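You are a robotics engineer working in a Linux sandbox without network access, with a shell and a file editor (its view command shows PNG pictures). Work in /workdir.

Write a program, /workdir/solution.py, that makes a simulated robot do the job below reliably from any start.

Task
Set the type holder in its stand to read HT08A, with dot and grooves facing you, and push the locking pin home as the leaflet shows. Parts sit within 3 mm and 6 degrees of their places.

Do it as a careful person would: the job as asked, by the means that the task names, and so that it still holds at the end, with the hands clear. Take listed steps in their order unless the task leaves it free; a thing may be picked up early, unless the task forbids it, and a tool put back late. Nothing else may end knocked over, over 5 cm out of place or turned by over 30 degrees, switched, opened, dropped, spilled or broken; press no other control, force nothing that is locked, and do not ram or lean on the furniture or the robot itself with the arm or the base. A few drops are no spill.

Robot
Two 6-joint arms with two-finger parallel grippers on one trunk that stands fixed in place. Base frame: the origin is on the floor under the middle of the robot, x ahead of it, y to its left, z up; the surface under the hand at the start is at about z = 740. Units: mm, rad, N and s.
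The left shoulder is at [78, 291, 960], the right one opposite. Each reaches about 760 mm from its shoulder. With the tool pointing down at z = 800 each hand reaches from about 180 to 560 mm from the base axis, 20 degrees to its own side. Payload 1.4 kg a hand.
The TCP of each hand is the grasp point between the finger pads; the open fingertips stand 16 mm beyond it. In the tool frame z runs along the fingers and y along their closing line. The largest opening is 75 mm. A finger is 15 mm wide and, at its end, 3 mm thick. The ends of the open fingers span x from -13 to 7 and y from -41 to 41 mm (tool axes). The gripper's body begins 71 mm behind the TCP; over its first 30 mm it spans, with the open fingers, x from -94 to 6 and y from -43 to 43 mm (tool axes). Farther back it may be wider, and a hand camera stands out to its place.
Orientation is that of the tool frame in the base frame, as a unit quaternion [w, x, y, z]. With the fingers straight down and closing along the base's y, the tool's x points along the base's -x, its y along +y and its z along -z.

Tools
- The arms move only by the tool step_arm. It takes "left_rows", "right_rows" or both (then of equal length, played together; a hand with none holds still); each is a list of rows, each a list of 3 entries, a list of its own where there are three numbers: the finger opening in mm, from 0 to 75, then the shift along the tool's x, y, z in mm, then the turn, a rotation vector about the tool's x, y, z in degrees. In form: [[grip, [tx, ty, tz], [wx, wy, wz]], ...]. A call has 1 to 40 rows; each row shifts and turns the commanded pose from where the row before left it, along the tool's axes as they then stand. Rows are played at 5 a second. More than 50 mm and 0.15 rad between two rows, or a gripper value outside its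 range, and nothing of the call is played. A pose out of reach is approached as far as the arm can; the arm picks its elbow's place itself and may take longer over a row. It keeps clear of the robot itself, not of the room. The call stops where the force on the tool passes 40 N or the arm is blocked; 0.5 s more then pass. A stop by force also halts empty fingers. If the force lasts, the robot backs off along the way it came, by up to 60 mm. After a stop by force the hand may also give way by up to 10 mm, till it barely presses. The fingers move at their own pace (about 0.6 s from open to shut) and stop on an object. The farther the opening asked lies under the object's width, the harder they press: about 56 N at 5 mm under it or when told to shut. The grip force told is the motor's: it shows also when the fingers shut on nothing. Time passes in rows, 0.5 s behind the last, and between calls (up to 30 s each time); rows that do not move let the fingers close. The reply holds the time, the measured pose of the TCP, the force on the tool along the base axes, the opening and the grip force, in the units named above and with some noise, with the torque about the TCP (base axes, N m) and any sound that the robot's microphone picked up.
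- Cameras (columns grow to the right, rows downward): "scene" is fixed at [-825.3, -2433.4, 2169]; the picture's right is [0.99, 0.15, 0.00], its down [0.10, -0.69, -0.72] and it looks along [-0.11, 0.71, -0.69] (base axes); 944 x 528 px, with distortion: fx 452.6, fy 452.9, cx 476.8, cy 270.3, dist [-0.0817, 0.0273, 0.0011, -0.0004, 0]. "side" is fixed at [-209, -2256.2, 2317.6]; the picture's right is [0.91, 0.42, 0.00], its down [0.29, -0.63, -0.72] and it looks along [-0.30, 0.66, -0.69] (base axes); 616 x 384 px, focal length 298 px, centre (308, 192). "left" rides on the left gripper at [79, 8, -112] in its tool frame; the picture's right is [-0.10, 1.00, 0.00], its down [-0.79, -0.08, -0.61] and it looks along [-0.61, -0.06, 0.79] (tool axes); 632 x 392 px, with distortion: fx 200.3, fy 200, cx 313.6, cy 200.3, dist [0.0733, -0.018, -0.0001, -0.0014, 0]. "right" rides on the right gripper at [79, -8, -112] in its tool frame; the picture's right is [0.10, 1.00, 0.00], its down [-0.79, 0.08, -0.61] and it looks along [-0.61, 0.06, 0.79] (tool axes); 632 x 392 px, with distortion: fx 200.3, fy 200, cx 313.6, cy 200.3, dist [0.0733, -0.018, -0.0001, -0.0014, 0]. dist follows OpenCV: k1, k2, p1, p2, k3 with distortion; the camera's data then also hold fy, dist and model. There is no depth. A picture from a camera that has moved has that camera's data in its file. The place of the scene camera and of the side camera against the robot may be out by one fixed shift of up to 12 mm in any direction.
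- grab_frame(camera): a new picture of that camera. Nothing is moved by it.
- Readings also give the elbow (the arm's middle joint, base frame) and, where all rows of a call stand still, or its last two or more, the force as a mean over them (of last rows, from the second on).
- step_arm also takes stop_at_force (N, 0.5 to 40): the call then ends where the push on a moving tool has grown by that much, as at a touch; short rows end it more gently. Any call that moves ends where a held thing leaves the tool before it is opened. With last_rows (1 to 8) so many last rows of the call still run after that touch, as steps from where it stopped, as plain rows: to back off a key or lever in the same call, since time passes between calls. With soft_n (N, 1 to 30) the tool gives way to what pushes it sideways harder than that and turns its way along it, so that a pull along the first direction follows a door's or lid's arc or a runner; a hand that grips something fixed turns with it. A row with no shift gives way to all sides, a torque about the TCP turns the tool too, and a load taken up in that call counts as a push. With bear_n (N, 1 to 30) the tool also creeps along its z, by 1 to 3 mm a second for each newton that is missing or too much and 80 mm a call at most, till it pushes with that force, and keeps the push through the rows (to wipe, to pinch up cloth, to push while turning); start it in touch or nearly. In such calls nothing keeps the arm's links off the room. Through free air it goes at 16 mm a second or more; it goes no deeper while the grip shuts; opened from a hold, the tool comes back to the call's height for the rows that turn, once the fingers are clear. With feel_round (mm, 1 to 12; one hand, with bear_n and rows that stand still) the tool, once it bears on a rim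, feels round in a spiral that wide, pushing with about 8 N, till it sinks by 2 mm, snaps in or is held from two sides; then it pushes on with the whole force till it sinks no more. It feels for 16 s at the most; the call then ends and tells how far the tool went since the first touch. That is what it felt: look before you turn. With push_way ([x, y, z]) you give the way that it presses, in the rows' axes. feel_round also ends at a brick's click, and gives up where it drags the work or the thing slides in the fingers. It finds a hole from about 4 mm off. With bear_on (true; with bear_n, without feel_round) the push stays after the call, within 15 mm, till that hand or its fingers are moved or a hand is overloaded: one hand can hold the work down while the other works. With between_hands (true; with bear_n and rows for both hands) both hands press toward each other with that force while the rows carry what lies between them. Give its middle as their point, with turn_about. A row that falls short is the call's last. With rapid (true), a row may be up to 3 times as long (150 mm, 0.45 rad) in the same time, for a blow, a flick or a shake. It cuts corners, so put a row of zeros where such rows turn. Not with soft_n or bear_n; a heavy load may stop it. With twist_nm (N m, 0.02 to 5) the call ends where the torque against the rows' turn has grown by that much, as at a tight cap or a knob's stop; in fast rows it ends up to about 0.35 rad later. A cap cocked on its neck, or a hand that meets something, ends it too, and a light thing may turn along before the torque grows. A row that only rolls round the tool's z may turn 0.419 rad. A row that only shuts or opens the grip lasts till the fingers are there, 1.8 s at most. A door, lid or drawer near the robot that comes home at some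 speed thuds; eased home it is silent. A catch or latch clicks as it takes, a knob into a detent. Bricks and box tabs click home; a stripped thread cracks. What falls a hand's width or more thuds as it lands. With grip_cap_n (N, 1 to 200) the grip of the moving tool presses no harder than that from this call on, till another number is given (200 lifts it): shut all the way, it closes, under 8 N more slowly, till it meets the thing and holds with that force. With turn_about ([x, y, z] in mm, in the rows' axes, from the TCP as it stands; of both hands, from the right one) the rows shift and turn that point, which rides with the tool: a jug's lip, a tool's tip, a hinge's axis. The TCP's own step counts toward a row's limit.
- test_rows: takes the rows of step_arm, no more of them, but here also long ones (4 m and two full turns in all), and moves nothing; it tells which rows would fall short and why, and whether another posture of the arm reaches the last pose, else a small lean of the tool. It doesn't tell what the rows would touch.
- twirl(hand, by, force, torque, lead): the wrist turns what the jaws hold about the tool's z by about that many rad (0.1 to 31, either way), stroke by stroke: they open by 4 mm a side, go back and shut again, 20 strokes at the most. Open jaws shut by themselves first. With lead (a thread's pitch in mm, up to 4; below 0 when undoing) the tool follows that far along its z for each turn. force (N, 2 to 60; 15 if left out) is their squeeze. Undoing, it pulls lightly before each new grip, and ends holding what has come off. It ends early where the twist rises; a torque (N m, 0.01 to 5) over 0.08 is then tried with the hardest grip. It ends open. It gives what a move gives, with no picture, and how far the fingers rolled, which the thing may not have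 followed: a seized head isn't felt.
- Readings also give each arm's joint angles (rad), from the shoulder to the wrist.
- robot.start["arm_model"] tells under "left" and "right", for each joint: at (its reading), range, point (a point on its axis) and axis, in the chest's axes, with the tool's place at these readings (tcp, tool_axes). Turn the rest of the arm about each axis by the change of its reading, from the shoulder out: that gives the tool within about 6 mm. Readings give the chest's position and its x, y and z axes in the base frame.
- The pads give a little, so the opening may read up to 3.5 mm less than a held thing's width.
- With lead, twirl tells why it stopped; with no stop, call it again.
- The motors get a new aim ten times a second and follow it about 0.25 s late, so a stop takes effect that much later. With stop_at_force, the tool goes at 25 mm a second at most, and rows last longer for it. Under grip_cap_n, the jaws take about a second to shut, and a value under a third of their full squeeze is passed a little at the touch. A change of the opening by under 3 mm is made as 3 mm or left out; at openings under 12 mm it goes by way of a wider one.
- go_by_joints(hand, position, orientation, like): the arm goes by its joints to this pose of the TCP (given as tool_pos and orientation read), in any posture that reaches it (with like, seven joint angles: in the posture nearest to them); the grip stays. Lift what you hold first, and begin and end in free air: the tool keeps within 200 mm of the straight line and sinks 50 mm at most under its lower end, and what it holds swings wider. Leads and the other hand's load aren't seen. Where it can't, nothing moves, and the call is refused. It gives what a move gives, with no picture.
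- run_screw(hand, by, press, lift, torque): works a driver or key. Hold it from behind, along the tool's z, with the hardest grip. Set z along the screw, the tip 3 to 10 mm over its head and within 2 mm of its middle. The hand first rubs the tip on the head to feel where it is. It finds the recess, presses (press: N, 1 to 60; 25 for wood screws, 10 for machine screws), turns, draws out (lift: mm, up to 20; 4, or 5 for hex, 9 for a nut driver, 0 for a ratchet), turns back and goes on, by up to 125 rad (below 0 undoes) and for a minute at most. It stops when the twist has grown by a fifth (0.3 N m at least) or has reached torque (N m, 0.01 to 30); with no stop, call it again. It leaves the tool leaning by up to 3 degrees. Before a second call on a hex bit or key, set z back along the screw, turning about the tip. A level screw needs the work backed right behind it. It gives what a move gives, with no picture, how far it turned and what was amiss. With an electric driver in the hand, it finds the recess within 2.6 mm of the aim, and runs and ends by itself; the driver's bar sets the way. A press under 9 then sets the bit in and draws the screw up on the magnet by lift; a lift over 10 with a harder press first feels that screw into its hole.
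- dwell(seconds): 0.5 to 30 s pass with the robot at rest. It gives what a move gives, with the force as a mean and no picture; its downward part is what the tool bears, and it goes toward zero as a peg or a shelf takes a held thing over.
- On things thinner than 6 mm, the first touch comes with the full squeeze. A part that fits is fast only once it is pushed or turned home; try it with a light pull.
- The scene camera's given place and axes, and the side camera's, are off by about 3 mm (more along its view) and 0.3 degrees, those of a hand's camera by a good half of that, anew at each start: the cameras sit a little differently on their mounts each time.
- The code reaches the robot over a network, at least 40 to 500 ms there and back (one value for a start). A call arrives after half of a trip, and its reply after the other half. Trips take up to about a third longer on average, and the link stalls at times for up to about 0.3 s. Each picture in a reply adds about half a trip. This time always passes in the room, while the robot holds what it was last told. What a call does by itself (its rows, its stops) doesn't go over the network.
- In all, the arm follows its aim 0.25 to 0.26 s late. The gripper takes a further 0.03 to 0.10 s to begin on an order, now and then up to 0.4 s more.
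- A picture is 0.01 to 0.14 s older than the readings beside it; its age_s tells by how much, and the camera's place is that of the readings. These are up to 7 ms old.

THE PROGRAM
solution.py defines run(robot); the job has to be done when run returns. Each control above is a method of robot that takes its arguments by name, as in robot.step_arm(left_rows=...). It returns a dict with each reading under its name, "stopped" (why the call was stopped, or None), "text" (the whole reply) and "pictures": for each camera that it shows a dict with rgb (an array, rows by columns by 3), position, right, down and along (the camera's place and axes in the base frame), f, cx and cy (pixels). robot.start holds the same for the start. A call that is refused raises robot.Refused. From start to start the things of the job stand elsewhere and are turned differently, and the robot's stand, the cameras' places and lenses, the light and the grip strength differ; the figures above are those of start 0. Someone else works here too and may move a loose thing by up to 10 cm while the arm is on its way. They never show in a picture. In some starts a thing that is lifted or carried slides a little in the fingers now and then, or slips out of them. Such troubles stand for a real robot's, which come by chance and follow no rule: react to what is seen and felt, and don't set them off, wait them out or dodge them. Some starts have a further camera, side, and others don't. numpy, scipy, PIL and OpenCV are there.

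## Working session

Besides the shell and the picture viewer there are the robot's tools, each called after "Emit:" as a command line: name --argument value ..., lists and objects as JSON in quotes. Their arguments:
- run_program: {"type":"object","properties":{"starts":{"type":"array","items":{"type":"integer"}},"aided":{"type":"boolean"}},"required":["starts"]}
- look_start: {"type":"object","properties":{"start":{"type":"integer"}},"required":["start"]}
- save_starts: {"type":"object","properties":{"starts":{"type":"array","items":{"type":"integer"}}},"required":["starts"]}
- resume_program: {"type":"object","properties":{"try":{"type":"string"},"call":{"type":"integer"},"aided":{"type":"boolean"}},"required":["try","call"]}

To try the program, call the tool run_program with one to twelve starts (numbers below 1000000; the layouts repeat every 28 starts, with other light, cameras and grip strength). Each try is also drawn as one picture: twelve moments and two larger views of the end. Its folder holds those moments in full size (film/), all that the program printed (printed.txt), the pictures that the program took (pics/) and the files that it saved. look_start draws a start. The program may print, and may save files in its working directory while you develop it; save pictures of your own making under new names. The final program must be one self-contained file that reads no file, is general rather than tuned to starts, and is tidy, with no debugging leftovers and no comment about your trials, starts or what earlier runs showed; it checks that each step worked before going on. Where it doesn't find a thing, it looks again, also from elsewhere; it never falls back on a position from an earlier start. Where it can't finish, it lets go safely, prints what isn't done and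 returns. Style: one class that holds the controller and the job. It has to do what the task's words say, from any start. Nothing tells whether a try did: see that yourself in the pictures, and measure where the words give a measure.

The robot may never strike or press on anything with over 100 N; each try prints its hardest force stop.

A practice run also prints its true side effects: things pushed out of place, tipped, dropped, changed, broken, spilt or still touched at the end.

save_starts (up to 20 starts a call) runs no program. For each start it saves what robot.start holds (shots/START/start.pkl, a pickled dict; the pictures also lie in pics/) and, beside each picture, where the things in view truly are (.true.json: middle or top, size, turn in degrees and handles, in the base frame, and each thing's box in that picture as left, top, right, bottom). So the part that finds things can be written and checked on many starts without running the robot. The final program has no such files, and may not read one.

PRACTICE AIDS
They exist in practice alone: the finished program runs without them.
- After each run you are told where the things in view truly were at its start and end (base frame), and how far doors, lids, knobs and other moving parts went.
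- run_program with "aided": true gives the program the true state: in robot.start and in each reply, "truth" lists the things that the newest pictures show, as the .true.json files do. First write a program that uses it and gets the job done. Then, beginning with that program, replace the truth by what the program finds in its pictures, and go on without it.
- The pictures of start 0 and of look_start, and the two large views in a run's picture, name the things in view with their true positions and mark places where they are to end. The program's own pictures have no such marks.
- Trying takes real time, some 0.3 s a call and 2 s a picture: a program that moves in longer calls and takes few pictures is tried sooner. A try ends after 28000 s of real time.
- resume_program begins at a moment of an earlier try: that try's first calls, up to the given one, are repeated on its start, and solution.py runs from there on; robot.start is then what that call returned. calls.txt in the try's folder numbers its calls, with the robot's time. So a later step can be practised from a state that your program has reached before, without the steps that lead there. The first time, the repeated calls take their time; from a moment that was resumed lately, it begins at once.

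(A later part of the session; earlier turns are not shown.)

```bash
cd /workdir && sed -n 1455,1985p solution.py
```

```text
ORDER = ("holder", *WORD, "pin")
PROBES = (rz(137.5 * np.arange(16))[:, :2, 0] * np.arange(16)[:, None] ** 0.5 - (1, 0)).reshape(4, 4, 2)  # down, aside
ROUND_SHAFT = np.array([(-20.0, 0, 0), (-60, 0, -15), (-60, 0, 18)])  # where the pin's shaft may be if it has slipped
SWINGS = np.array([rz(way) @ rx(-4) @ rz(-way) for way in (0, *range(0, 361, 30), 0)] + [np.eye(4)])
STIFFNESS = np.array([300, 380, 340, 23, 27, 20.0])  # N m / rad
FRICTION = np.radians([0.06, 0.28, 0.14, 0.38, 0.40, 0.42])
BACKLASH = np.radians(0.1)
NUDGES = np.radians(0.7) * hadamard(8)[:, 1:7]  # small moves that leave each joint's play on a known side
CRUISE = 825.0  # the lowest point of a hand and its load in travel
RIM = 100.0  # parts are kept this far from the table's front rim where that can be done
PARKED = {"left": (leaning(290, 335, 950), leaning(350, 335, 1080, 0, 30)),  # aside, and well out of the way
          "right": (leaning(310, -370, 950), leaning(350, -370, 1080, 0, 30))}
OUTLOOKS = leaning(0, 0, 0, *lattice(range(-180, 180, 20), range(-45, 31, 15), (-25, 0, 25)).T)
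SPOKES = rz(np.arange(0, 360, 15))[:, :3, 0]
SIGHTS = unit([(0, 0, 1), (0, -0.4, 1), (0.7, -0.2, 1), (-0.7, -0.2, 1)])  # in a camera's frame
SURVEY = {"left": [(260, 290, 900, -10, 0, -30), (360, 320, 900, -80, -5, -15), (520, 290, 890, -100, -15, 10),
                   (540, 180, 900, -120, -5, 30), (350, 100, 910, -130, -30, 20), (490, 40, 890, -130, 10, 5),
                   (230, 70, 930, 0, 15, 20), (510, 30, 900, 70, -25, -25), (470, 340, 890, 80, 20, 10),
                   (280, 220, 900, 110, -25, 15), (270, 260, 950, 80, 5, -35)],
          "right": [(350, -200, 900, -90, -30, 15), (230, -10, 950, -20, 20, 25), (440, -220, 890, -80, 25, -5),
                    (420, 60, 900, -40, -25, 10), (280, -90, 900, 100, -25, -5), (520, 30, 900, 120, -20, -25),
                    (430, -210, 890, 100, 35, 5), (540, -130, 920, 130, 0, -30), (240, -210, 960, 90, 30, -5)]}


class Trouble(Exception):
    """A step that did not work."""


def other_hand(hand):
    return HANDS[hand == "left"]


class TypeSetter:
    """Drives both arms and does the job."""

    def __init__(self, robot):
        self.robot = robot
        self.reply = robot.start
        self.things, self.fixed, self.parts, self.last_seen = [], [], {}, {}
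        self.misses, self.failures, self.shifted, self.rested, self.surveys = [], [], [], [], []
        self.stand = self.area = self.room = self.table = None
        self.arms = {hand: arm_geometry(robot.start["arm_model"][hand]) for hand in HANDS}
        for hand, arm in self.arms.items():
            picture = robot.start["pictures"][hand]
            tool = robot.start["arm_model"][hand]
            arm.aim = axes_frame(tool["tool_axes"], np.array(tool["tcp"]) + SHOULDER_Z * EZ)
            arm.mount = inv(arm.aim) @ camera_pose(picture)
            arm.lens = lens_of(picture)
            arm.q = arm.goal = solve_joints(arm, arm.aim)[0]
            arm.errors, arm.lag, arm.slack, arm.trim = USUAL_ERRORS, np.zeros(6), np.zeros(6), np.zeros(6)
            arm.grip, arm.hue, arm.held, arm.masks, arm.stops, arm.astray = 75.0, None, None, {}, 0, False

    # ------------------------------------------------------------ readings

    def note(self, reply):
        self.reply = reply
        for hand, arm in self.arms.items():
            q = solve_joints(arm, read_pose(reply, hand))[0]
            arm.q, arm.lag = q, np.clip(arm.lag + (q - arm.q) / BACKLASH, -1, 1)
            if arm.held:
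                arm.held.pose = self.tool(hand) @ arm.held.grip
        return reply

    def frames(self, hand):
        """Where the links and the tool truly are."""
        arm = self.arms[hand]
        error = joint_error(arm, gravity_load(link_frames(arm, arm.q)), arm.lag)
        return base_error(arm) @ link_frames(arm, arm.q + error)

    def tool(self, hand):
        return self.frames(hand)[6]

    def motor_angles(self, hand, pose):
        """The joint readings at which the tool truly has this pose."""
        arm = self.arms[hand]
        q = solve_joints(arm, inv(base_error(arm)) @ pose)[0]
        return q - joint_error(arm, gravity_load(link_frames(arm, q)), arm.lag)

    def opening(self, hand):
        return self.reply[hand + "_width"]

    def holding(self, thing):
        return next((hand for hand in HANDS if self.arms[hand].held is thing), None)

    def clear_pixels(self, hand, view):
        """Where the robot itself is not in a camera's picture."""
        arm, other, width = self.arms[hand], other_hand(hand), round(self.opening(hand))
        if width not in arm.masks:
            arm.masks[width] = own_hand_mask(arm.lens, true_mount(arm), width)
        return 1 - (arm.masks[width] | other_arm_mask(view, self.frames(other), self.opening(other)))

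    def look(self, hand):
        arm = self.arms[hand]
        picture = self.robot.grab_frame(camera=hand)["pictures"][hand]
        q = solve_joints(arm, camera_pose(picture) @ inv(arm.mount))[0]
        view = Record(hand=hand, rgb=picture["rgb"], lens=arm.lens, q=q, lag=arm.lag, scatter=np.zeros(6),
                      load=gravity_load(link_frames(arm, q)), voxels=None, tinted=None)
        place_view(arm, view)
        view.clear = self.clear_pixels(hand, view)
        add_colours(view)
        add_edges(view)
        if arm.hue is not None:
            mark_table(view, arm.hue)
        view.reckoned = view.pose
        if self.table:
            align(view, self.table)
        return view

    # ------------------------------------------------------------ room to move

    def others(self, *apart):
        """The known things but these and those in the hands."""
        return [thing for thing in self.things if not self.holding(thing) and thing not in apart]

    def distance(self, P, apart=()):
        """How far points are from the table, the trunk and all that stands on the table."""
        d = P[..., 2] - TALLEST if self.room is None else room_distance(self.room, P)
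        near = P[..., 0] < 230
        d[near] = np.minimum(d[near], box_distance(P[near], TRUNK))
        low = P[..., 2] < TALLEST + 50
        P, gap = P[low], d[low]
        for thing in self.others(*apart):
            near = np.sum((P - thing.pose[:3, 3]) ** 2, axis=1) < (thing.shape.radius + 30) ** 2
            gap[near] = np.minimum(gap[near], box_distance(apply(inv(thing.pose), P[near]), thing.shape.boxes))
        d[low] = gap
        return d

    def body(self, hand, poses, opening, load):
        """Points of the hand, its load and the forearm at each tool pose, and the room to allow round each."""
        points, room = hand_points(round(self.opening(hand) if opening is None else opening))
        if load is not None:
            points, room = np.vstack([points, load]), np.r_[room, np.zeros(len(load))]
        beads, radii = arm_beads(link_frames(self.arms[hand], solve_joints(self.arms[hand], poses)[0]))
        return np.concatenate([apply(poses, points), beads[:, 5:]], axis=1), np.r_[room, radii[5:]]

    def clearance(self, hand, poses, opening=None, load=None, apart=()):
        """The room that an arm has at each tool pose; load holds points that ride in the tool."""
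        bodies = (self.body(hand, some, opening, load) for some in np.array_split(poses, len(poses) // 200 + 1))
        arm = self.arms[hand]
        read = tool_pose(arm, solve_joints(arm, inv(base_error(arm)) @ poses)[0] - arm.errors[:6])
        guard = np.min(box_distance(apply(read, GUARD_BALLS[:, :3]), TRUNK[:1]) - GUARD_BALLS[:, 3], axis=1)
        return np.minimum(np.concatenate([np.min(self.distance(P, apart) - room, axis=1) for P, room in bodies]), guard)

    def arm_gap(self, hand, poses, parked=False):
        """The room between the arms with one of them at each tool pose, and the other as it is or parked."""
        other = other_hand(hand)
        P, room = self.body(hand, np.asarray(poses), None, self.load(hand))
        some = (np.arange(len(room)) % 5 == 0) | (room > 10)
        P, frames = P[:, some], self.frames(other)
        if parked:
            frames = link_frames(self.arms[other], solve_joints(self.arms[other], PARKED[other][0])[0])
        centres, sizes = arm_beads(frames)
        gap = np.minimum(box_distance(apply(inv(frames[6]), P), HAND_OUTLINE),
                         np.min(norm(P[:, :, None] - centres) - sizes, axis=2) - 20)
        held = self.arms[other].held
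        if held:
            gap = np.minimum(gap, box_distance(apply(inv(frames[6] @ held.grip), P), held.shape.boxes))
        return np.min(gap - room[some], axis=1) - 10

    def freedom(self, hand, poses):
        return np.minimum(self.clearance(hand, poses, load=self.load(hand)), self.arm_gap(hand, poses))

    def load(self, hand):
        held = self.arms[hand].held
        return None if held is None else apply(held.grip, held.shape.skin)

    def joint_line(self, hand, A, B, stride=32.0):
        """Tool poses from A to B with all joints moving evenly."""
        arm = self.arms[hand]
        a, b = solve_joints(arm, np.array([A, B]))[0]
        poses = tool_pose(arm, np.linspace(a, b, 21))
        pace = max(norm(np.diff(poses[:, :3, 3], axis=0)).max() / stride,
                   angle_between(poses[1:], poses[:-1]).max() / (stride * 0.19))
        return list(tool_pose(arm, np.linspace(a, b, int(20 * pace) + 2)[1:]))

    def route(self, hand, goal):
        """Stops on a free way to the goal, or None."""
        start = self.tool(hand)
        ends = np.array([start, goal])
        least = np.minimum(self.freedom(hand, ends) - 1.5, 15)
        tried = {}

        def free(A, B):
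            key = A.tobytes() + B.tobytes()
            if key not in tried:
                poses = np.array(self.joint_line(hand, A, B, 14.0))
                gone = norm(poses[:, None, :3, 3] - ends[:, :3, 3])
                need = np.minimum((least + 0.15 * gone).min(axis=1), 15)
                tried[key] = np.all(self.freedom(hand, poses) >= need)
            return tried[key]

        def above(M):
            inward = unit((self.arms[hand].links[0] - M[:3, 3]) * [1, 1, 0])
            poses = [moved(M, up * EZ + back * inward) for up in (35, 70, 110, 160) for back in (0, 45, -45)]
            return [M] + [pose for pose in poses if solve_joints(self.arms[hand], pose)[1] > 0.05]

        side = 1 if hand == "left" else -1
        hubs = [[]] + [[leaning(x, side * y, 960, -20 * side, 15)] for x, y in ((380, 220), (330, 330), (400, 80))]
        ways = [[start, A, *hub, B, goal] for hub in hubs for A in above(start) for B in above(goal)]
        ways.sort(key=lambda way: norm(np.diff(np.array(way)[:, :3, 3], axis=0)).sum() + 200 * len(way))
        for way in ways:
            if free(*way[:2]) and free(*way[-2:]) and all(free(A, B) for A, B in zip(way[1:-2], way[2:-1])):
                return way
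        return None

    # ------------------------------------------------------------ motion

    def rows(self, hand, aims):
        """The rows that take the arm's aim through these poses, and where they leave it."""
        arm, rows = self.arms[hand], []
        end = arm.aim
        for aim in aims:
            count = int(max(norm(aim[:3, 3] - end[:3, 3]) / 45, angle_between(aim, end) / 8)) + 1
            for pose in between(end, aim, count):
                step = inv(end) @ pose
                move, turn = step[:3, 3].round(1), np.degrees(rotation_vector(step)).round(1)
                rows.append([float(arm.grip), move.tolist(), turn.tolist()])
                end = end @ frame(rotation(np.radians(turn)), move)
        return rows, end

    def play(self, hand, aims):
        rows, self.arms[hand].aim = self.rows(hand, aims)
        for first in range(0, len(rows), 40):
            self.check_arrival(hand, self.robot.step_arm(**{hand + "_rows": rows[first:first + 40]}))

    def check_arrival(self, hand, reply):
        """Takes note of a move's end. If it fell short, the robot's aim is known only roughly from then on."""
        arm, stopped = self.arms[hand], self.note(reply)["stopped"]
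        if stopped or "out of reach" in reply["text"]:
            arm.astray = True
            arm.aim = tool_pose(arm, arm.q if stopped else arm.q + arm.slack + self.give(hand, arm.q))
            arm.slack, arm.trim, arm.stops = arm.slack * (not stopped), np.zeros(6), arm.stops + bool(stopped)
            raise Trouble(f"the {hand} arm stopped short: {stopped or 'out of reach'}")

    def renew_aim(self, hand):
        """In free air: makes the robot's aim the one kept here again, if they may have come apart."""
        arm, joints = self.arms[hand], self.reply[hand + "_joint angles"]
        place, turn = arm.aim[:3, 3].tolist(), np.roll(Rotation.from_matrix(arm.aim[:3, :3]).as_quat(), 1).tolist()
        if arm.astray:
            with suppress(self.robot.Refused):
                reply = self.robot.go_by_joints(hand=hand, position=place, orientation=turn, like=joints)
                self.check_arrival(hand, reply)
                arm.astray = False

    def give(self, hand, q, force=np.zeros(3), at=np.zeros(3)):
        """How far the joints give under the load and a force that a point of the tool is to exert."""
        arm = self.arms[hand]
        frames, weight = link_frames(arm, q), arm.held.shape.weight if arm.held else 0.0
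        return (force @ jacobian(frames, apply(frames[6], at))[:3]
                + weight * jacobian(frames, apply(frames[6], 15 * EZ))[2]) / 1000 / STIFFNESS

    def follow(self, hand, poses, force=np.zeros(3), at=np.zeros(3), hold=2):
        """Moves through poses, with leads for friction, the load and a force (one, or one per pose) at a tool point."""
        arm, aims = self.arms[hand], []
        for pose, push in zip(poses, np.broadcast_to(force, (len(poses), 3))):
            goal, margin = solve_joints(arm, pose)
            if margin < -0.3:
                raise Trouble(f"a place is out of the {hand} arm's reach")
            arm.slack, arm.goal = np.clip(arm.slack + 2 * (goal - arm.goal), -FRICTION, FRICTION), goal
            q = self.motor_angles(hand, pose)
            led = q + arm.slack + arm.trim + self.give(hand, q, push, at)
            aims.append(tool_pose(arm, np.clip(led, np.minimum(arm.ends[:, 0], q), np.maximum(arm.ends[:, 1], q))))
        self.play(hand, aims + aims[-1:] * hold)

    def straight(self, hand, pose, stride=12.0, **options):
        start = self.tool(hand)
        count = int(max(norm(pose[:3, 3] - start[:3, 3]), angle_between(start, pose) / 0.3) / stride) + 1
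        self.follow(hand, between(start, pose, count), **options)

    def settle(self, hand, pose, within=0.9, at=np.zeros(3)):
        """Corrects the aim until a point of the tool is this near to where the pose has it."""
        arm = self.arms[hand]
        for _ in range(5):
            tool = self.tool(hand)
            if norm(apply(tool, at) - apply(pose, at)) < within and angle_between(tool, pose) < 0.6 * within:
                break
            short = self.motor_angles(hand, pose) - arm.q
            arm.slack = np.clip(arm.slack + 1.5 * short, -FRICTION, FRICTION)
            arm.trim = np.clip(arm.trim + 0.5 * short, -0.03, 0.03)
            self.follow(hand, [pose], hold=1)

    def touch_down(self, hand, tool, way, depths, short):
        """Goes to one depth after another under a pose till the hand stays short or presses; gives whether it did."""
        for depth in depths:
            self.straight(hand, moved(tool, -depth * way), 2)
            height, press = way @ (self.tool(hand) - tool)[:3, 3], way @ self.reply[hand + "_ft_force"]
            if height > short - depth or press > 15:
                return True
        return False

    def relax(self, hand):
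        """Stops pushing on what the hand touches."""
        self.follow(hand, [self.tool(hand)])

    def travel(self, hand, goal):
        """Goes by a free way, if there is one."""
        way = self.route(hand, goal) if self.arm_gap(hand, [goal])[0] > 0 else None
        if not way:
            return False
        poses = [pose for A, B in zip(way, way[1:]) if A is way[0] or not np.allclose(A, B)
                 for pose in self.joint_line(hand, A, B)]
        if self.arm_gap(hand, poses).min() < 50:
            aims = [tool_pose(self.arms[hand], self.motor_angles(hand, pose)) for pose in poses]
            if "would meet" in self.robot.test_rows(**{hand + "_rows": self.rows(hand, aims)[0][:40]})["text"]:
                return False
        self.renew_aim(hand)
        self.follow(hand, poses, hold=3)
        self.renew_aim(hand)
        return True

    def give_way(self, hand, poses):
        """Takes the other arm away if it is near these poses."""
        if self.arm_gap(hand, poses).min() < 30:
            self.park(other_hand(hand), self.arm_gap(hand, poses, True).min() < 20)

    def move(self, hand, goal, further=()):
        self.give_way(hand, [goal, *further])
        for far in (False, True, None):
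            if self.travel(hand, goal):
                return
            if far is not None:
                self.park(other_hand(hand), far)
        raise Trouble(f"no free way for the {hand} arm")

    def park(self, hand, far=False):
        place = PARKED[hand][int(far)]
        if norm(self.tool(hand)[:3, 3] - place[:3, 3]) > 30 and not self.travel(hand, place):
            raise Trouble(f"no free way back for the {hand} arm")

    def raised(self, hand, tool, way=EZ):
        """The tool's pose drawn up to the height of travel, or as near to it as the arm reaches."""
        lowest = self.body(hand, tool[None], None, self.load(hand))[0][..., 2].min()
        poses = moved(tool, np.outer(np.linspace(0, max(CRUISE - lowest, 10) / way[2], 12), way))
        return poses[np.flatnonzero(np.r_[solve_joints(self.arms[hand], poses[1:])[1] < 0.03, True])[0]]

    def rise(self, hand):
        """Goes up clear. A load is also drawn forward: from under the trunk, and if it can be, off the table's rim."""
        def path(way):
            twist = twist_between(tool, self.raised(hand, tool, unit(way)))
            return np.array([twisted(tool, twist * share) for share in np.linspace(0.2, 1, 9) ** 2])

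        tool = self.tool(hand)
        if not self.arms[hand].held:
            return self.follow(hand, path(way_up(tool)))
        x, _, z = apply(tool, self.load(hand)).T
        least = np.clip(np.max((TRUNK[0, 1, 0] + 8 - x) / np.maximum(TRUNK[0, 0, 2] - z, 20)), 0, 1)
        most = np.clip((self.room.front + RIM - x.min()) / (CRUISE - TABLE), least, 1)
        paths = [path(EZ + slope * EX) for slope in np.linspace(most, least, 4)]
        room = np.array([np.minimum(self.freedom(hand, poses), 10) for poses in paths])
        heights = np.array(paths)[:, -1, 2, 3]
        self.follow(hand, paths[np.argmax(np.all(room > room[-1] - 1, axis=1) & (heights > heights[-1] - 10))])

    def set_grip(self, hand, opening):
        self.arms[hand].grip = opening
        self.play(hand, [self.arms[hand].aim])

    # ------------------------------------------------------------ looking

    def look_at(self, hand, points, liking, reach=(175, 215, 270, 330, 400)):
        """A picture of the points from the free place whose line of sight is liked best, or None."""
        arm, points, here = self.arms[hand], np.array(points), self.tool(hand)
        targets = apply(arm.mount, (np.array(reach)[:, None, None] * SIGHTS).reshape(-1, 3))
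        poses = (shift(*points.mean(axis=0)) @ OUTLOOKS[:, None] @ shift(*-targets.T)).reshape(-1, 4, 4)
        poses = np.concatenate([[here], poses[solve_joints(arm, poses)[1] > 0.12]])
        sights = (poses @ arm.mount)[:, :3, 3] - points.mean(axis=0)
        merits = (liking(unit(sights)) - np.maximum(norm(sights), reach[0]) / 700 - angle_between(poses, here) / 1500
                  - norm(poses[:, :3, 3] - here[:3, 3]) / 4000 + 0.1 * (np.arange(len(poses)) == 0))
        order, tried = np.argsort(-merits), 0
        things = [thing for thing in self.others()
                  if box_distance(apply(inv(thing.pose), points), thing.shape.boxes).min() > 0]
        for some in np.array_split(order, len(order) // 60 + 1):
            for i in some[(self.clearance(hand, poses[some]) > 18) & (self.arm_gap(hand, poses[some]) > 33)]:
                view = Record(lens=arm.lens, pose=poses[i] @ true_mount(arm))
                view.clear = erode(self.clear_pixels(hand, view), 9)
                ray = points.mean(axis=0) + np.outer(np.arange(25, 150, 5), unit(sights[i]))
                barred = self.room and room_distance(self.room, ray).min() <= 0
                if in_sight(view, points, things).all() and not barred:
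                    if i == 0 or self.travel(hand, poses[i]):
                        return self.look(hand)
                    tried += 1
                    if tried > 3:
                        return None
        return None

    def look_from(self, points, direction, reach=(175, 215, 270)):
        """A picture of the points from about this direction, by the free hand that is better placed."""
        middle, free = np.mean(points, axis=0), [hand for hand in HANDS if not self.arms[hand].held]

        def nearest_sight(hand):
            arm = self.arms[hand]
            poses = shift(*middle) @ OUTLOOKS @ shift(*-apply(arm.mount, reach[0] * EZ))
            sights = unit((poses @ arm.mount)[:, :3, 3] - middle) @ direction
            return np.max(sights * (solve_joints(arm, poses)[1] > 0.12)) - norm(self.tool(hand)[:3, 3] - middle) / 4000

        for hand in sorted(free, key=nearest_sight, reverse=True):
            other = other_hand(hand)
            if other in free and norm(self.tool(other)[:2, 3] - middle[:2]) < 250:
                self.travel(other, PARKED[other][0])
            view = self.look_at(hand, points, lambda sights: 2 * sights @ direction, reach)
            if view:
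                return view
        return None

    def look_round(self, point, count=6):
        """Pictures of a place and its surroundings from all sides."""
        point = np.r_[point[:2], TABLE + 45]
        views = [self.look_from([point], unit([np.cos(angle), np.sin(angle), 1.1 + 0.7 * (k % 2)]), (230, 270))
                 for k, angle in enumerate(np.linspace(0, 2 * np.pi, count, endpoint=False))]
        return [view for view in views if view]

    def survey(self, turn=0):
        """Pictures of the whole table from both hands."""
        views = []
        for hand in HANDS[::-1]:
            self.park(other_hand(hand))
            for k, place in enumerate(SURVEY[hand]):
                pose = leaning(*place) @ rz(turn)
                q, margin = solve_joints(self.arms[hand], pose)
                if margin > 0.03 and self.travel(hand, pose):
                    self.follow(hand, [tool_pose(self.arms[hand], q + NUDGES[k % 8])], hold=1)
                    views.append(self.look(hand))
        return views

    def calibrate(self, views):
        for hand, arm in self.arms.items():
            own = [view for view in views if view.hand == hand]
            arm.hue = table_hue(own)
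            for view in own:
                mark_table(view, arm.hue)
        for reach, cell, sigma, step in ((16, 3, 5, 16), (8, 1.5, 1.5, 28), (4, 1.2, 0.7, 24)):
            adjust_errors(self.arms, views, match_table(views, reach, cell, step), sigma)
        for arm in self.arms.values():
            arm.masks, arm.limits = {}, arm.limits + arm.errors[:6, None]
        self.table = table_map(views)

    # ------------------------------------------------------------ finding things

    def take_stock(self):
        """Calibrates the arms, finds the stand and the parts, and maps what else is on the table."""
        views = self.survey()
        self.calibrate(views)
        for turn in (20, -20, None):
            solid, extent = hull(vote(views))
            self.stand = find_fixture(STAND, views, solid, extent, 25)
            if self.stand and self.stand.agreement > 0.4:
                break
            if turn is None:
                raise Trouble("the stand isn't found")
            views = views[::2] + self.survey(turn)
        self.things, self.fixed = [self.stand], [self.stand]
        self.area = extent & (COLUMNS[..., 1] > self.stand.pose[1, 3] - 330)
        for shape, name in ((TYPE_BLOCK, None), (HOLDER, "holder"), (HOLDER_BLOCK, None), (PIN, "pin"), (TYPE, "type")):
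            if name:
                self.search(shape, views, self.area)
            else:
                block = find_fixture(shape, views, solid, self.area, 45, self.things)
                self.things += [block] if block and block.agreement > 0.4 else []
        self.room = map_room(views, self.things, self.stand)

    def search(self, shape, views, area):
        """Looks in pictures for parts of a shape and takes note of those that show well."""
        known = self.others()
        votes = vote(views, [thing for thing in known if thing.shape is TYPE], known if shape is TYPE else ())
        if shape is TYPE:
            found, least = find_types(views, votes, area[..., None], known), 0.6
        elif shape is HOLDER:
            found, least = find_holder(views, hull(votes)[0], area, known), 0.44
        else:
            found, least = find_pin(views, votes, area, known), 0.36
        for thing in found:
            resting = shape is not PIN and come_to_rest(thing, views, known)
            likely = thing.agreement > (0.47 if resting and shape is TYPE and thing.pose[2, 3] < TABLE + 65 else least)
            if thing.evidence > READABLE or likely and (shape is not TYPE or abs(sunk(thing, known)) < 4):
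                self.things.append(thing)
                self.enrol(thing)
        if self.room:
            clear_room(self.room, [thing for thing in found if thing in self.things and thing.sure])

    def enrol(self, thing):
        """Files a part under its name. An earlier sighting is dropped unless they may be two different types."""
        self.parts = {name: part for name, part in self.parts.items() if part is not thing}
        earlier = self.parts.get(thing.name)
        if earlier in self.fixed or thing.shape is TYPE and thing.evidence <= READABLE:
            return
        if earlier and (thing.shape is not TYPE or thing.sure and earlier.sure):
            self.forget(earlier)
        if thing.sure or thing.name not in self.parts:
            self.parts[thing.name] = thing

    def forget(self, thing):
        self.things = [other for other in self.things if other is not thing]
        self.parts = {name: part for name, part in self.parts.items() if part is not thing}

    def inspect(self, thing):
        """Looks at a part from more sides until it is sure what it is and which way it faces."""
        def sides():
            faces = [EZ, -EZ, -EY, EY, EX, -EX] if thing.shape is TYPE else [-EY, EY]
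            for normal in np.array(faces) @ thing.pose[:3, :3].T:
                yield normal, 0
            for swing in (-25, 25) if thing.evidence > 5 else ():
                for normal in np.array([EZ, -EY]) @ thing.pose[:3, :3].T:
                    yield normal, swing

        views, agreements, others, thing.inspected = [], [], self.others(thing), True
        for normal, swing in sides():
            if thing.sure or normal[2] < -0.6:
                continue
            rim = np.max(thing.shape.boxes[0] @ thing.pose[:3, :3].T @ normal)
            view = self.look_from([thing.pose[:3, 3] + (rim + 1) * normal], apply(rz(swing), unit(normal + 0.6 * EZ)),
                                  (150, 180, 220))
            if view is None:
                continue
            shown = as_shown(thing, view, others)
            views, agreements = views + [view], agreements + [shown.agreement] * int(shown.samples > 35)
            if len(agreements) > 2 and np.mean(sorted(agreements)[-2:]) < 0.42:
                self.lose(thing)
                return False
            if thing.shape is TYPE:
                read_type(thing, read_view(view, shown.pose, others), others)
                self.enrol(thing)
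            else:
                turn_to_dot(thing, views, others)
        return thing.sure

    # ------------------------------------------------------------ planning

    def effort(self, hand, tools, lift=35, held=False):
        """A quick guess of how awkward it is to come down to each tool pose; inf where it can't be done.

        Here and below, a grip that is held and measured needs less to spare than one that is only planned."""
```

```bash
cd /workdir && sed -n 1985,2300p solution.py
```

```text
        Here and below, a grip that is held and measured needs less to spare than one that is only planned."""
        tilt, held = np.degrees(np.arccos(np.clip(-tools[:, 2, 2], -1, 1))), np.broadcast_to(held, len(tools))
        costs, some = np.full(len(tools), np.inf), np.flatnonzero(tilt < 62 + 6 * held)
        corners = apply(shift(z=2 * held[some]) @ tools[some], HAND_CORNERS)
        inside = (corners[..., 2] - CORNER_ROOM > TABLE - 1) & (corners[..., 1] < self.room.wall - 12)
        some = some[inside.all(axis=1)]
        margin = solve_joints(self.arms[hand], np.array([tools[some], shift(z=lift) @ tools[some]]))[1].min(axis=0)
        margin = np.maximum(margin + 0.05 * held[some], 0.08)
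        costs[some] = np.where(margin > 0.08, (tilt[some] / 35) ** 2 + (0.2 / margin) ** 2, np.inf)
        failures = sum(alike(tools, failed) for side, failed in self.failures if side == hand)
        across = np.maximum(tools[:, 1, 3] * (1 if hand == "right" else -1) - 150, 0) / 40
        return costs + across + 2.0 * failures ** 2

    def access(self, hand, thing, pose, grasps, skews=np.zeros(3), held=False, barred=np.inf):
        """The cost of each grasp of a thing at a pose, and the opening to come with."""
        tools, widths, held = askew(pose @ grasps, skews), span(thing.shape, grasps), np.broadcast_to(held, len(grasps))
        yaw, lean, _ = np.abs(skews).T
        efforts = self.effort(hand, tools, held=held) + 0.125 * yaw + 0.2 * lean
        efforts[(yaw + lean > 0) & (widths > ENDWISE)] = np.inf
        widths = widths + 3 * np.round((yaw * (0.26 + 0.02 * widths) + 0.15 * lean) / 3)
        costs, openings = np.full(len(grasps), np.inf), np.zeros(len(grasps))
        for width, (play, price) in product(np.unique(widths[np.isfinite(efforts)]), ((16, 0), (8, 1.5))):
            opening = round(min(width + play, 75))
            some = np.flatnonzero((widths == width) & (costs > efforts + price + 1))
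            way = moved(tools[some], np.array([0, 12, 30])[:, None, None] * way_up(tools[some])).reshape(-1, 4, 4)
            room = self.clearance(hand, way, opening, apart=[thing])
            if thing.shape is HOLDER:
                P = apply(inv(pose) @ way, hand_points(opening)[0][::3])
                room[box_distance(P, HOLDER.boxes).min(axis=1) < 3] = -9
            cost = efforts[some] + price + crowding(room.reshape(3, -1).min(axis=0) + 2 * held[some], barred)
            openings[some[cost < costs[some]]] = opening
            costs[some] = np.minimum(costs[some], cost)
        return costs, openings

    def skewed_access(self, hand, thing, rounds):
        """As access, with the best skew for each grasp that so many rounds of a random search find."""
        grasps, random = thing.shape.grasps, np.random.default_rng(len(self.failures))
        stubby = thing.shape is PIN or thing.shape is TYPE and abs(thing.pose[2, 2]) > 0.7
        widths = span(thing.shape, grasps)[:, None]
        limits = np.minimum(SKEW, np.select([widths == CORNERWISE, stubby & (widths > 5)], [5, JAMMING], 90))
        costs, openings, skews = np.full(len(grasps), np.inf), np.zeros(len(grasps)), np.zeros((len(grasps), 3))
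        for k in range(rounds + 1):
            some = np.arange(len(grasps)) if k < 5 else np.argsort(costs + thing.shape.costs)[:20].repeat(8)
            tries = limits[some] * random.uniform(-1, 1, (len(some), 3)) * (k > 0)
            tries = tries if k < 5 else np.clip(skews[some] + 0.75 ** (k - 2) * tries, -limits[some], limits[some])
            found = self.access(hand, thing, thing.pose, grasps[some], tries, barred=99)
            for i, angles, cost, opening in zip(some, tries, *found):
                if cost < costs[i]:
                    costs[i], openings[i], skews[i] = cost, opening, angles
        return np.where(costs < 99, costs, np.inf), openings, skews

    def seating(self, hand, thing, seat, grasps, held=False):
        """The cost of seating a part with each grasp."""
        if hand not in seat.hands:
            return np.full(len(grasps), np.inf)
        stages = [seat_pose(seat, height, 0, share * seat.lean) for height, share
                  in ((seat.hover, 1), (-1, 1), (-3, 0.5), (2, 0), (-seat.least, 0), (-seat.depth, 0))]
        costs = seat.cost + np.max([self.effort(hand, stage @ grasps, 0, held) for stage in stages[:-1]], axis=0)
        costs[span(thing.shape, grasps) != thing.shape.size[1]] = np.inf
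        some = np.flatnonzero(np.isfinite(costs))
        room = np.min([[self.clearance(hand, stage @ grasps[some], thing.shape.size[1] + play, apart=[thing])
                        for stage in stages] for play in (-1, 4)], axis=0)
        costs[some] += crowding(np.min(room[:-1], axis=0) + 1.5 * np.broadcast_to(held, len(grasps))[some])
        costs[some] += room[-1] < 1.5
        return costs

    def table_room(self, P, thing):
        """How far the spots under points are from the table's rim and from all that stands on it but the thing."""
        return at_voxels(self.room.table[..., None], P) * self.distance(P * [1, 1, 0] + (TABLE + 7) * EZ, [thing])

    def open_places(self, thing):
        """Frames on open parts of the table, and the cost of taking a part to each."""
        spots, radii = lattice(range(240, 600, 20), range(-200, 400, 20), [TABLE]), np.arange(0, 105, 8)
        free = np.all(self.table_room(spots[:, None, None] + radii[:, None, None] * SPOKES, thing) > 6, axis=2)
        free = radii[np.cumprod(free, axis=1).sum(axis=1) - 1] * free[:, 0]
        to_stand = norm(spots - self.stand.pose[:3, 3])
        costs = (120 / (free + 1.0) + norm(spots - thing.pose[:3, 3]) / 400 + to_stand / 600
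                 + np.maximum(self.room.front + RIM - spots[:, 0], 0) / 25
                 + 9 * (free < min(thing.shape.reach, 30) + 10) + 9 * (to_stand < 110))
        places = distinct(shift(*spots.T), -costs, 10, np.zeros((1, 3)), 60)
        return places, costs[cKDTree(spots).query(places[:, :3, 3])[1]]

    def resting_places(self, thing):
        """Poses in which a part could stand on open parts of the table, and their costs."""
        rests = [(place @ rz(yaw) @ rest, near + cost * (1 if thing.sure else 5))
                 for place, near in zip(*self.open_places(thing)) if near < 9
                 for rest, cost in thing.shape.rests for yaw in range(0, 360, 45)]
        poses, costs = np.array([pose for pose, _ in rests]).reshape(-1, 4, 4), np.array([cost for _, cost in rests])
        P = apply(poses, thing.shape.skin[::4])
        costs += sum(3.0 * alike(poses, rest) for name, rest in self.rested if name == thing.name)
        fits = np.all(self.table_room(P[:, :, None] + 14 * SPOKES[::4], thing) > 6, axis=(1, 2))
        return poses[fits], costs[fits]

    def plan(self, thing, seats, only, rounds):
        """The next carry of a part, or None: to its "seat", else to a "rest" where it can be gripped anew.

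        only may name one of the two. Without seats any rest will do, and failing that the part is laid down anyhow."""
        grasps, weak, bearer = thing.shape.grasps, thing.shape.costs, self.holding(thing)
        if bearer:
            grasps, weak = np.concatenate([grasps, [inv(thing.grip)]]), np.r_[weak, np.inf]
            start, openings, skews = np.full((3, 2, len(grasps)), np.inf)
            start[HANDS.index(bearer), -1] = 0
        else:
            start, openings, skews = map(np.array, zip(*[self.skewed_access(hand, thing, rounds) for hand in HANDS]))
            start += weak
        if not np.isfinite(start).any():
            return None

        def carry(costs, **goal):
            side, k = np.unravel_index(costs.argmin(), costs.shape)[-2:]
            return Record(hand=HANDS[side], grasp=grasps[k], opening=openings[side, k], skew=skews[side, k],
                          cost=costs.min(), **goal)

        direct, finish, held = None, None, np.isinf(weak)
        if seats:
            ways = np.array([[self.seating(hand, thing, seat, grasps, held) for hand in HANDS] for seat in seats])
            finish, k = ways.min(axis=0), np.min(start + ways, axis=(1, 2)).argmin()
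            if only != "rest" and np.isfinite(start + ways[k]).any():
                direct = carry(start + ways[k], seat=seats[k])
            if only == "seat" or direct and direct.cost < finish.min() + REGRASP:
                return direct
        rests, prices = self.resting_places(thing)
        efforts = np.array([[self.effort(hand, rest @ grasps, held=held) for hand in HANDS] for rest in rests])
        efforts, checked = efforts + crowding(16), np.zeros(len(rests), bool)
        while len(rests):
            doubts = np.where(checked, 0, 0.3 * checked.sum() if checked.sum() < 48 else np.inf)
            costs, chain = cheapest_chain(start, efforts, prices + doubts, weak, finish)
            if not costs.min() < (direct.cost if direct else np.inf):
                break
            if checked[chain].all():
                return carry(costs, seat=None, rest=rests[chain[0]])
            k = chain[checked[chain].argmin()]
            efforts[k], checked[k] = [self.access(hand, thing, rests[k], grasps, held=held)[0] for hand in HANDS], True
        return direct if seats else carry(start + 99, seat=None, rest=None)

    # ------------------------------------------------------------ handling

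    def check_place(self, hand, thing, reach):
        """Makes sure that a part still lies about where it was; gives its pose by the arm's reckoning."""
        view, before = self.look(hand), thing.pose
        refit(thing, [view], spread((2, 2, 0.4), (0.4, 0.4, 3)), across_view(view, before[:3, 3], reach) * [1, 1, 0],
              self.others(thing), reaches=(3, 2, 1.5, 1.5), wobble=0.2)
        if thing.samples < 25:
            thing.pose = before
        elif thing.agreement < 0.33 or norm(thing.pose[:3, 3] - before[:3, 3]) > reach + 2:
            thing.pose = before
            self.lose(thing)
            raise Trouble(f"the {title(thing.name)} is not where it was")
        return view.reckoned @ inv(view.pose) @ thing.pose

    def grasp(self, thing, step):
        hand, arm = step.hand, self.arms[step.hand]
        tool = askew(thing.pose @ step.grasp, step.skew)
        way = way_up(tool)
        self.move(hand, self.raised(hand, tool, way), [tool])
        tool = askew(self.check_place(hand, thing, 9) @ step.grasp, step.skew)
        arm.grip = step.opening
        self.straight(hand, moved(tool, 28 * way), 14)
        tool = askew(self.check_place(hand, thing, 4) @ step.grasp, step.skew)
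        self.straight(hand, moved(tool, 3 * way), 6)
        self.settle(hand, moved(tool, 3 * way))
        if self.touch_down(hand, tool, way, spaced(0, thing.shape.sink, 1.8)[1:], 1.6):
            self.relax(hand)
        self.set_grip(hand, 0)
        arm.held, arm.stops, thing.grip, thing.lifted = thing, 0, inv(step.grasp), True
        self.check_hold(hand)

    def check_hold(self, hand):
        thing = self.arms[hand].held
        if not -3.5 < self.opening(hand) - span(thing.shape, inv(thing.grip)) < 1.5:
            self.arms[hand].held = None
            self.lose(thing)
            raise Trouble(f"the {title(thing.name)} is not in the grip")

    def lose(self, thing):
        if self.parts.get(thing.name) is thing or thing.lifted:
            self.last_seen[thing.name if thing.sure else None] = thing.pose[:3, 3]
        self.forget(thing)

    def side_view(self, hand, points, way):
        """The other hand's picture of some points, about along a way; if it can be, with a held pin over bare table."""
        def liking(sights):
            beyond = shaft - sights[:, None] * ((shaft[:, 2] - TABLE) / np.maximum(sights[:, 2:], 0.1))[..., None]
            return abs(sights @ way) + 0.2 * np.sum(self.table_room(beyond, thing) > 5, axis=1)

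        thing, other = self.arms[hand].held, other_hand(hand)
        shaft = apply(thing.pose, ROUND_SHAFT[norm(apply(thing.grip, ROUND_SHAFT) - PAD * EZ) > 25])
        view = thing.shape is PIN and self.look_at(other, [*points, *shaft], liking)
        return view or self.look_at(other, points, lambda sights: abs(sights @ way))

    def two_views(self, hand, points, axis, anchored):
        """This hand's picture, and so many from the other hand that the points show from two sides of an axis."""
        held, views, eyes = [arm.held for arm in self.arms.values() if arm.held], [], []
        end_on = anchored and self.arms[hand].held.shape is PIN  # then this hand's picture tells little
        for k in range(3):
            across = unit(np.cross(axis, eyes[-1] if eyes else EZ))
            view = self.side_view(hand, points, across) if k else self.look(hand)
            if view is None:
                break
            view.trusted = not anchored or anchor(view, self.fixed, self.others(*self.fixed) + held)
            views.append(view)
            if view.trusted and in_sight(view, np.array(points), ()).any() and (k or not end_on):
                eyes.append(unit(view.pose[:3, 3] - np.mean(points, axis=0)))
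            if len(eyes) == 2:
                break
        return views

    def measure_grip(self, hand, points, axis, anchored, again=False):
        """Finds how the part sits in the hand; gives its pose in the tool as the arm reckons it."""
        thing = self.arms[hand].held
        self.check_hold(hand)
        views, others, shape = self.two_views(hand, points, axis, anchored), self.others(), detailed(thing)
        tool, blind = views[0].pose @ inv(true_mount(self.arms[hand])), not views[0].trusted and len(views) > 2
        views, side_views = views[blind:], views[1:]

        def fitted(pose, move, turn, *rounds):
            seen = sighting(shape, pose)
            for reaches in rounds:
                refit(seen, views, spread(3 if blind else move, turn, tool), others=others, reaches=reaches,
                      wobble=0.3 if anchored else 0.8)
            return seen

        slid = thing.shape.slides @ thing.grip
        slid = tool @ slid[box_distance(apply(inv(slid), [PAD * EZ])[:, 0], shape.boxes) < 7]
        scored = fit_for(shape, side_views) + side_views if shape is PIN else views
        poses = distinct(slid, edge_score(shape.sketch, slid, scored, 1), 10, shape.boxes[-1], 5)
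        fits = [fitted(pose, (3, 0.7, 3), (0.7, 4, 0.7), (4, 3, 2, 2, 1.5), (2, 1.5, 1.5))
                for pose in [tool @ thing.grip, *poses]]
        if again:
            fits[0] = fitted(tool @ thing.grip, (1, 0.5, 1), (0.5, 1, 0.5), (2, 2, 1.5, 1.5))
        merits = np.array([fit.agreement for fit in fits]) * (shape is not PIN or bool(side_views))
        if shape is PIN:  # its pitch doesn't show to the hand's own camera
            merits += 2 * edge_score(shape.sketch, np.array([fit.pose for fit in fits]), scored, 1)
        merits[0] += 0.16 if again else 0.05
        best = fits[merits.argmax()]
        thing.pose, thing.agreement = best.pose, best.agreement
        thing.grip = inv(tool) @ best.pose
        return inv(self.tool(hand)) @ best.pose

    def let_go(self, hand):
        arm = self.arms[hand]
        thing, arm.held = arm.held, None
        self.relax(hand)
        self.set_grip(hand, span(thing.shape, inv(thing.grip)) + 9)
        self.rise(hand)
        self.set_grip(hand, 75)

    def set_down(self, hand, thing, rest):
        self.move(hand, self.raised(hand, rest @ inv(thing.grip)), [rest @ inv(thing.grip)])
        self.check_hold(hand)
        self.straight(hand, shift(z=25) @ rest @ inv(thing.grip), 12)
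        tool = rest @ inv(self.measure_grip(hand, [apply(thing.pose, thing.shape.centre) - 10 * EZ], EZ, False))
        if not self.access(hand, thing, rest, inv(thing.grip)[None], held=True)[0][0] < np.inf:
            return self.rise(hand)
        self.straight(hand, shift(z=3) @ tool, 6)
        self.settle(hand, shift(z=3) @ tool)
        self.touch_down(hand, tool, EZ, range(2, 20, 3), 2)
        self.let_go(hand)
        thing.pose = rest
        self.rested.append((thing.name, rest))

    def lay_down(self, hand):
        """Lays what a hand holds on an open place, however it sits in the grip."""
        thing, load = self.arms[hand].held, self.load(hand)
        places, prices = self.open_places(thing)
        tools = (places[:, None] @ OUTLOOKS).reshape(-1, 4, 4)
        tools = shift(z=TABLE + 2 - apply(tools, np.vstack([HAND_CORNERS, load]))[..., 2].min(axis=1)) @ tools
        heights = apply(tools @ thing.grip, [thing.shape.centre])[:, 0, 2]
        ups = np.array([rest[2, :3] for rest, _ in thing.shape.rests])
        upright = np.max((tools @ thing.grip)[:, 2, :3] @ ups.T, axis=1)
        costs = self.effort(hand, tools) + heights / 3 - 9 * upright + np.repeat(prices, len(OUTLOOKS))
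        some = np.argsort(costs)[:300]
        tool = tools[some[np.argmin(costs[some] + crowding(self.clearance(hand, tools[some], load=load)))]]
        with self.risking(hand, tool):
            self.move(hand, self.raised(hand, tool), [tool])
            self.straight(hand, tool, 5)
            self.let_go(hand)
        self.lose(thing)

    def lead_in(self, hand, thing, seat, grip):
        """Leans the part into the hole's mouth, rubs it to the far wall, sets it upright and lowers it.

        Gives whether it went in."""
        def tool(height, aside=0.0, lean=0.0):
            return seat_pose(seat, height, aside, lean) @ inv(grip)

        def lead(*stops):
            """A stop holds the rows to it, height, aside, lean, press, sideways force and that force's turn."""
            rows = np.vstack([np.linspace(a[1:], b[1:], b[0] + 1)[1:] for a, b in zip(stops, stops[1:])])
            forces = rows[:, 4:5] * (rz(rows[:, 5])[:, :3, :3] @ unit(seat.low)) - np.outer(rows[:, 3], EZ)
            point = apply(grip @ seat.foot, seat.low)
            self.follow(hand, [tool(*row[:3]) for row in rows], forces @ seat.hole[:3, :3].T, point)
            return apply(inv(seat.hole) @ self.tool(hand), point) - seat.low

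        arm, bias, lean, press, slide = self.arms[hand], -seat.bias, seat.lean, seat.press, seat.slide
        self.straight(hand, tool(3, bias, lean), 2)
        self.settle(hand, tool(3, bias, lean), 0.7)
        landed = (-2, bias, lean, press, 0, 0)
        rim = lead((0, 3, bias, lean, 0, 0, 0), (4, *landed), (1, *landed))[2] - 1
        arm.goal = solve_joints(arm, tool(rim, bias, lean))[0]
        rubbing = [(3, rim, 0, lean, seat.keep, slide, turn) for turn in (0, 50, -50, 50, -50, 0)]
        upright, entered = (8, rim - 3, 0, 0, press, slide / 2, 0), (3, -11, 0, 0, press, slide / 4, 0)
        lead((0, rim, bias, lean, seat.keep, 0, 0), *rubbing)
        at = lead(rubbing[-1], upright)
        if at[2] > -2 or norm(at[:2]) > 7 or lead(upright, entered)[2] > -6.5:
            return False
        depths = np.linspace(seat.least, seat.depth, 9)
        room = self.clearance(hand, np.array([seat_pose(seat, -depth) for depth in depths]) @ inv(thing.grip))
        depth = depths[np.flatnonzero(np.r_[room[1:] < 1.5, True])[0]]
        push = seat.push if depth == seat.depth else press
        lead(entered, (int(depth / 4), -depth, 0, 0, press, 0, 0), (3, -depth, 0, 0, push, 0, 0))
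        return True

    def find_bore(self, hand, seat, grip):
        """Pokes round the bore's mouth with the pin's tip; gives the grip as it is then seen in the bore, or None."""
        for down, aside in PROBES[sum(name == "pin" for name, _ in self.misses) % len(PROBES)]:
```

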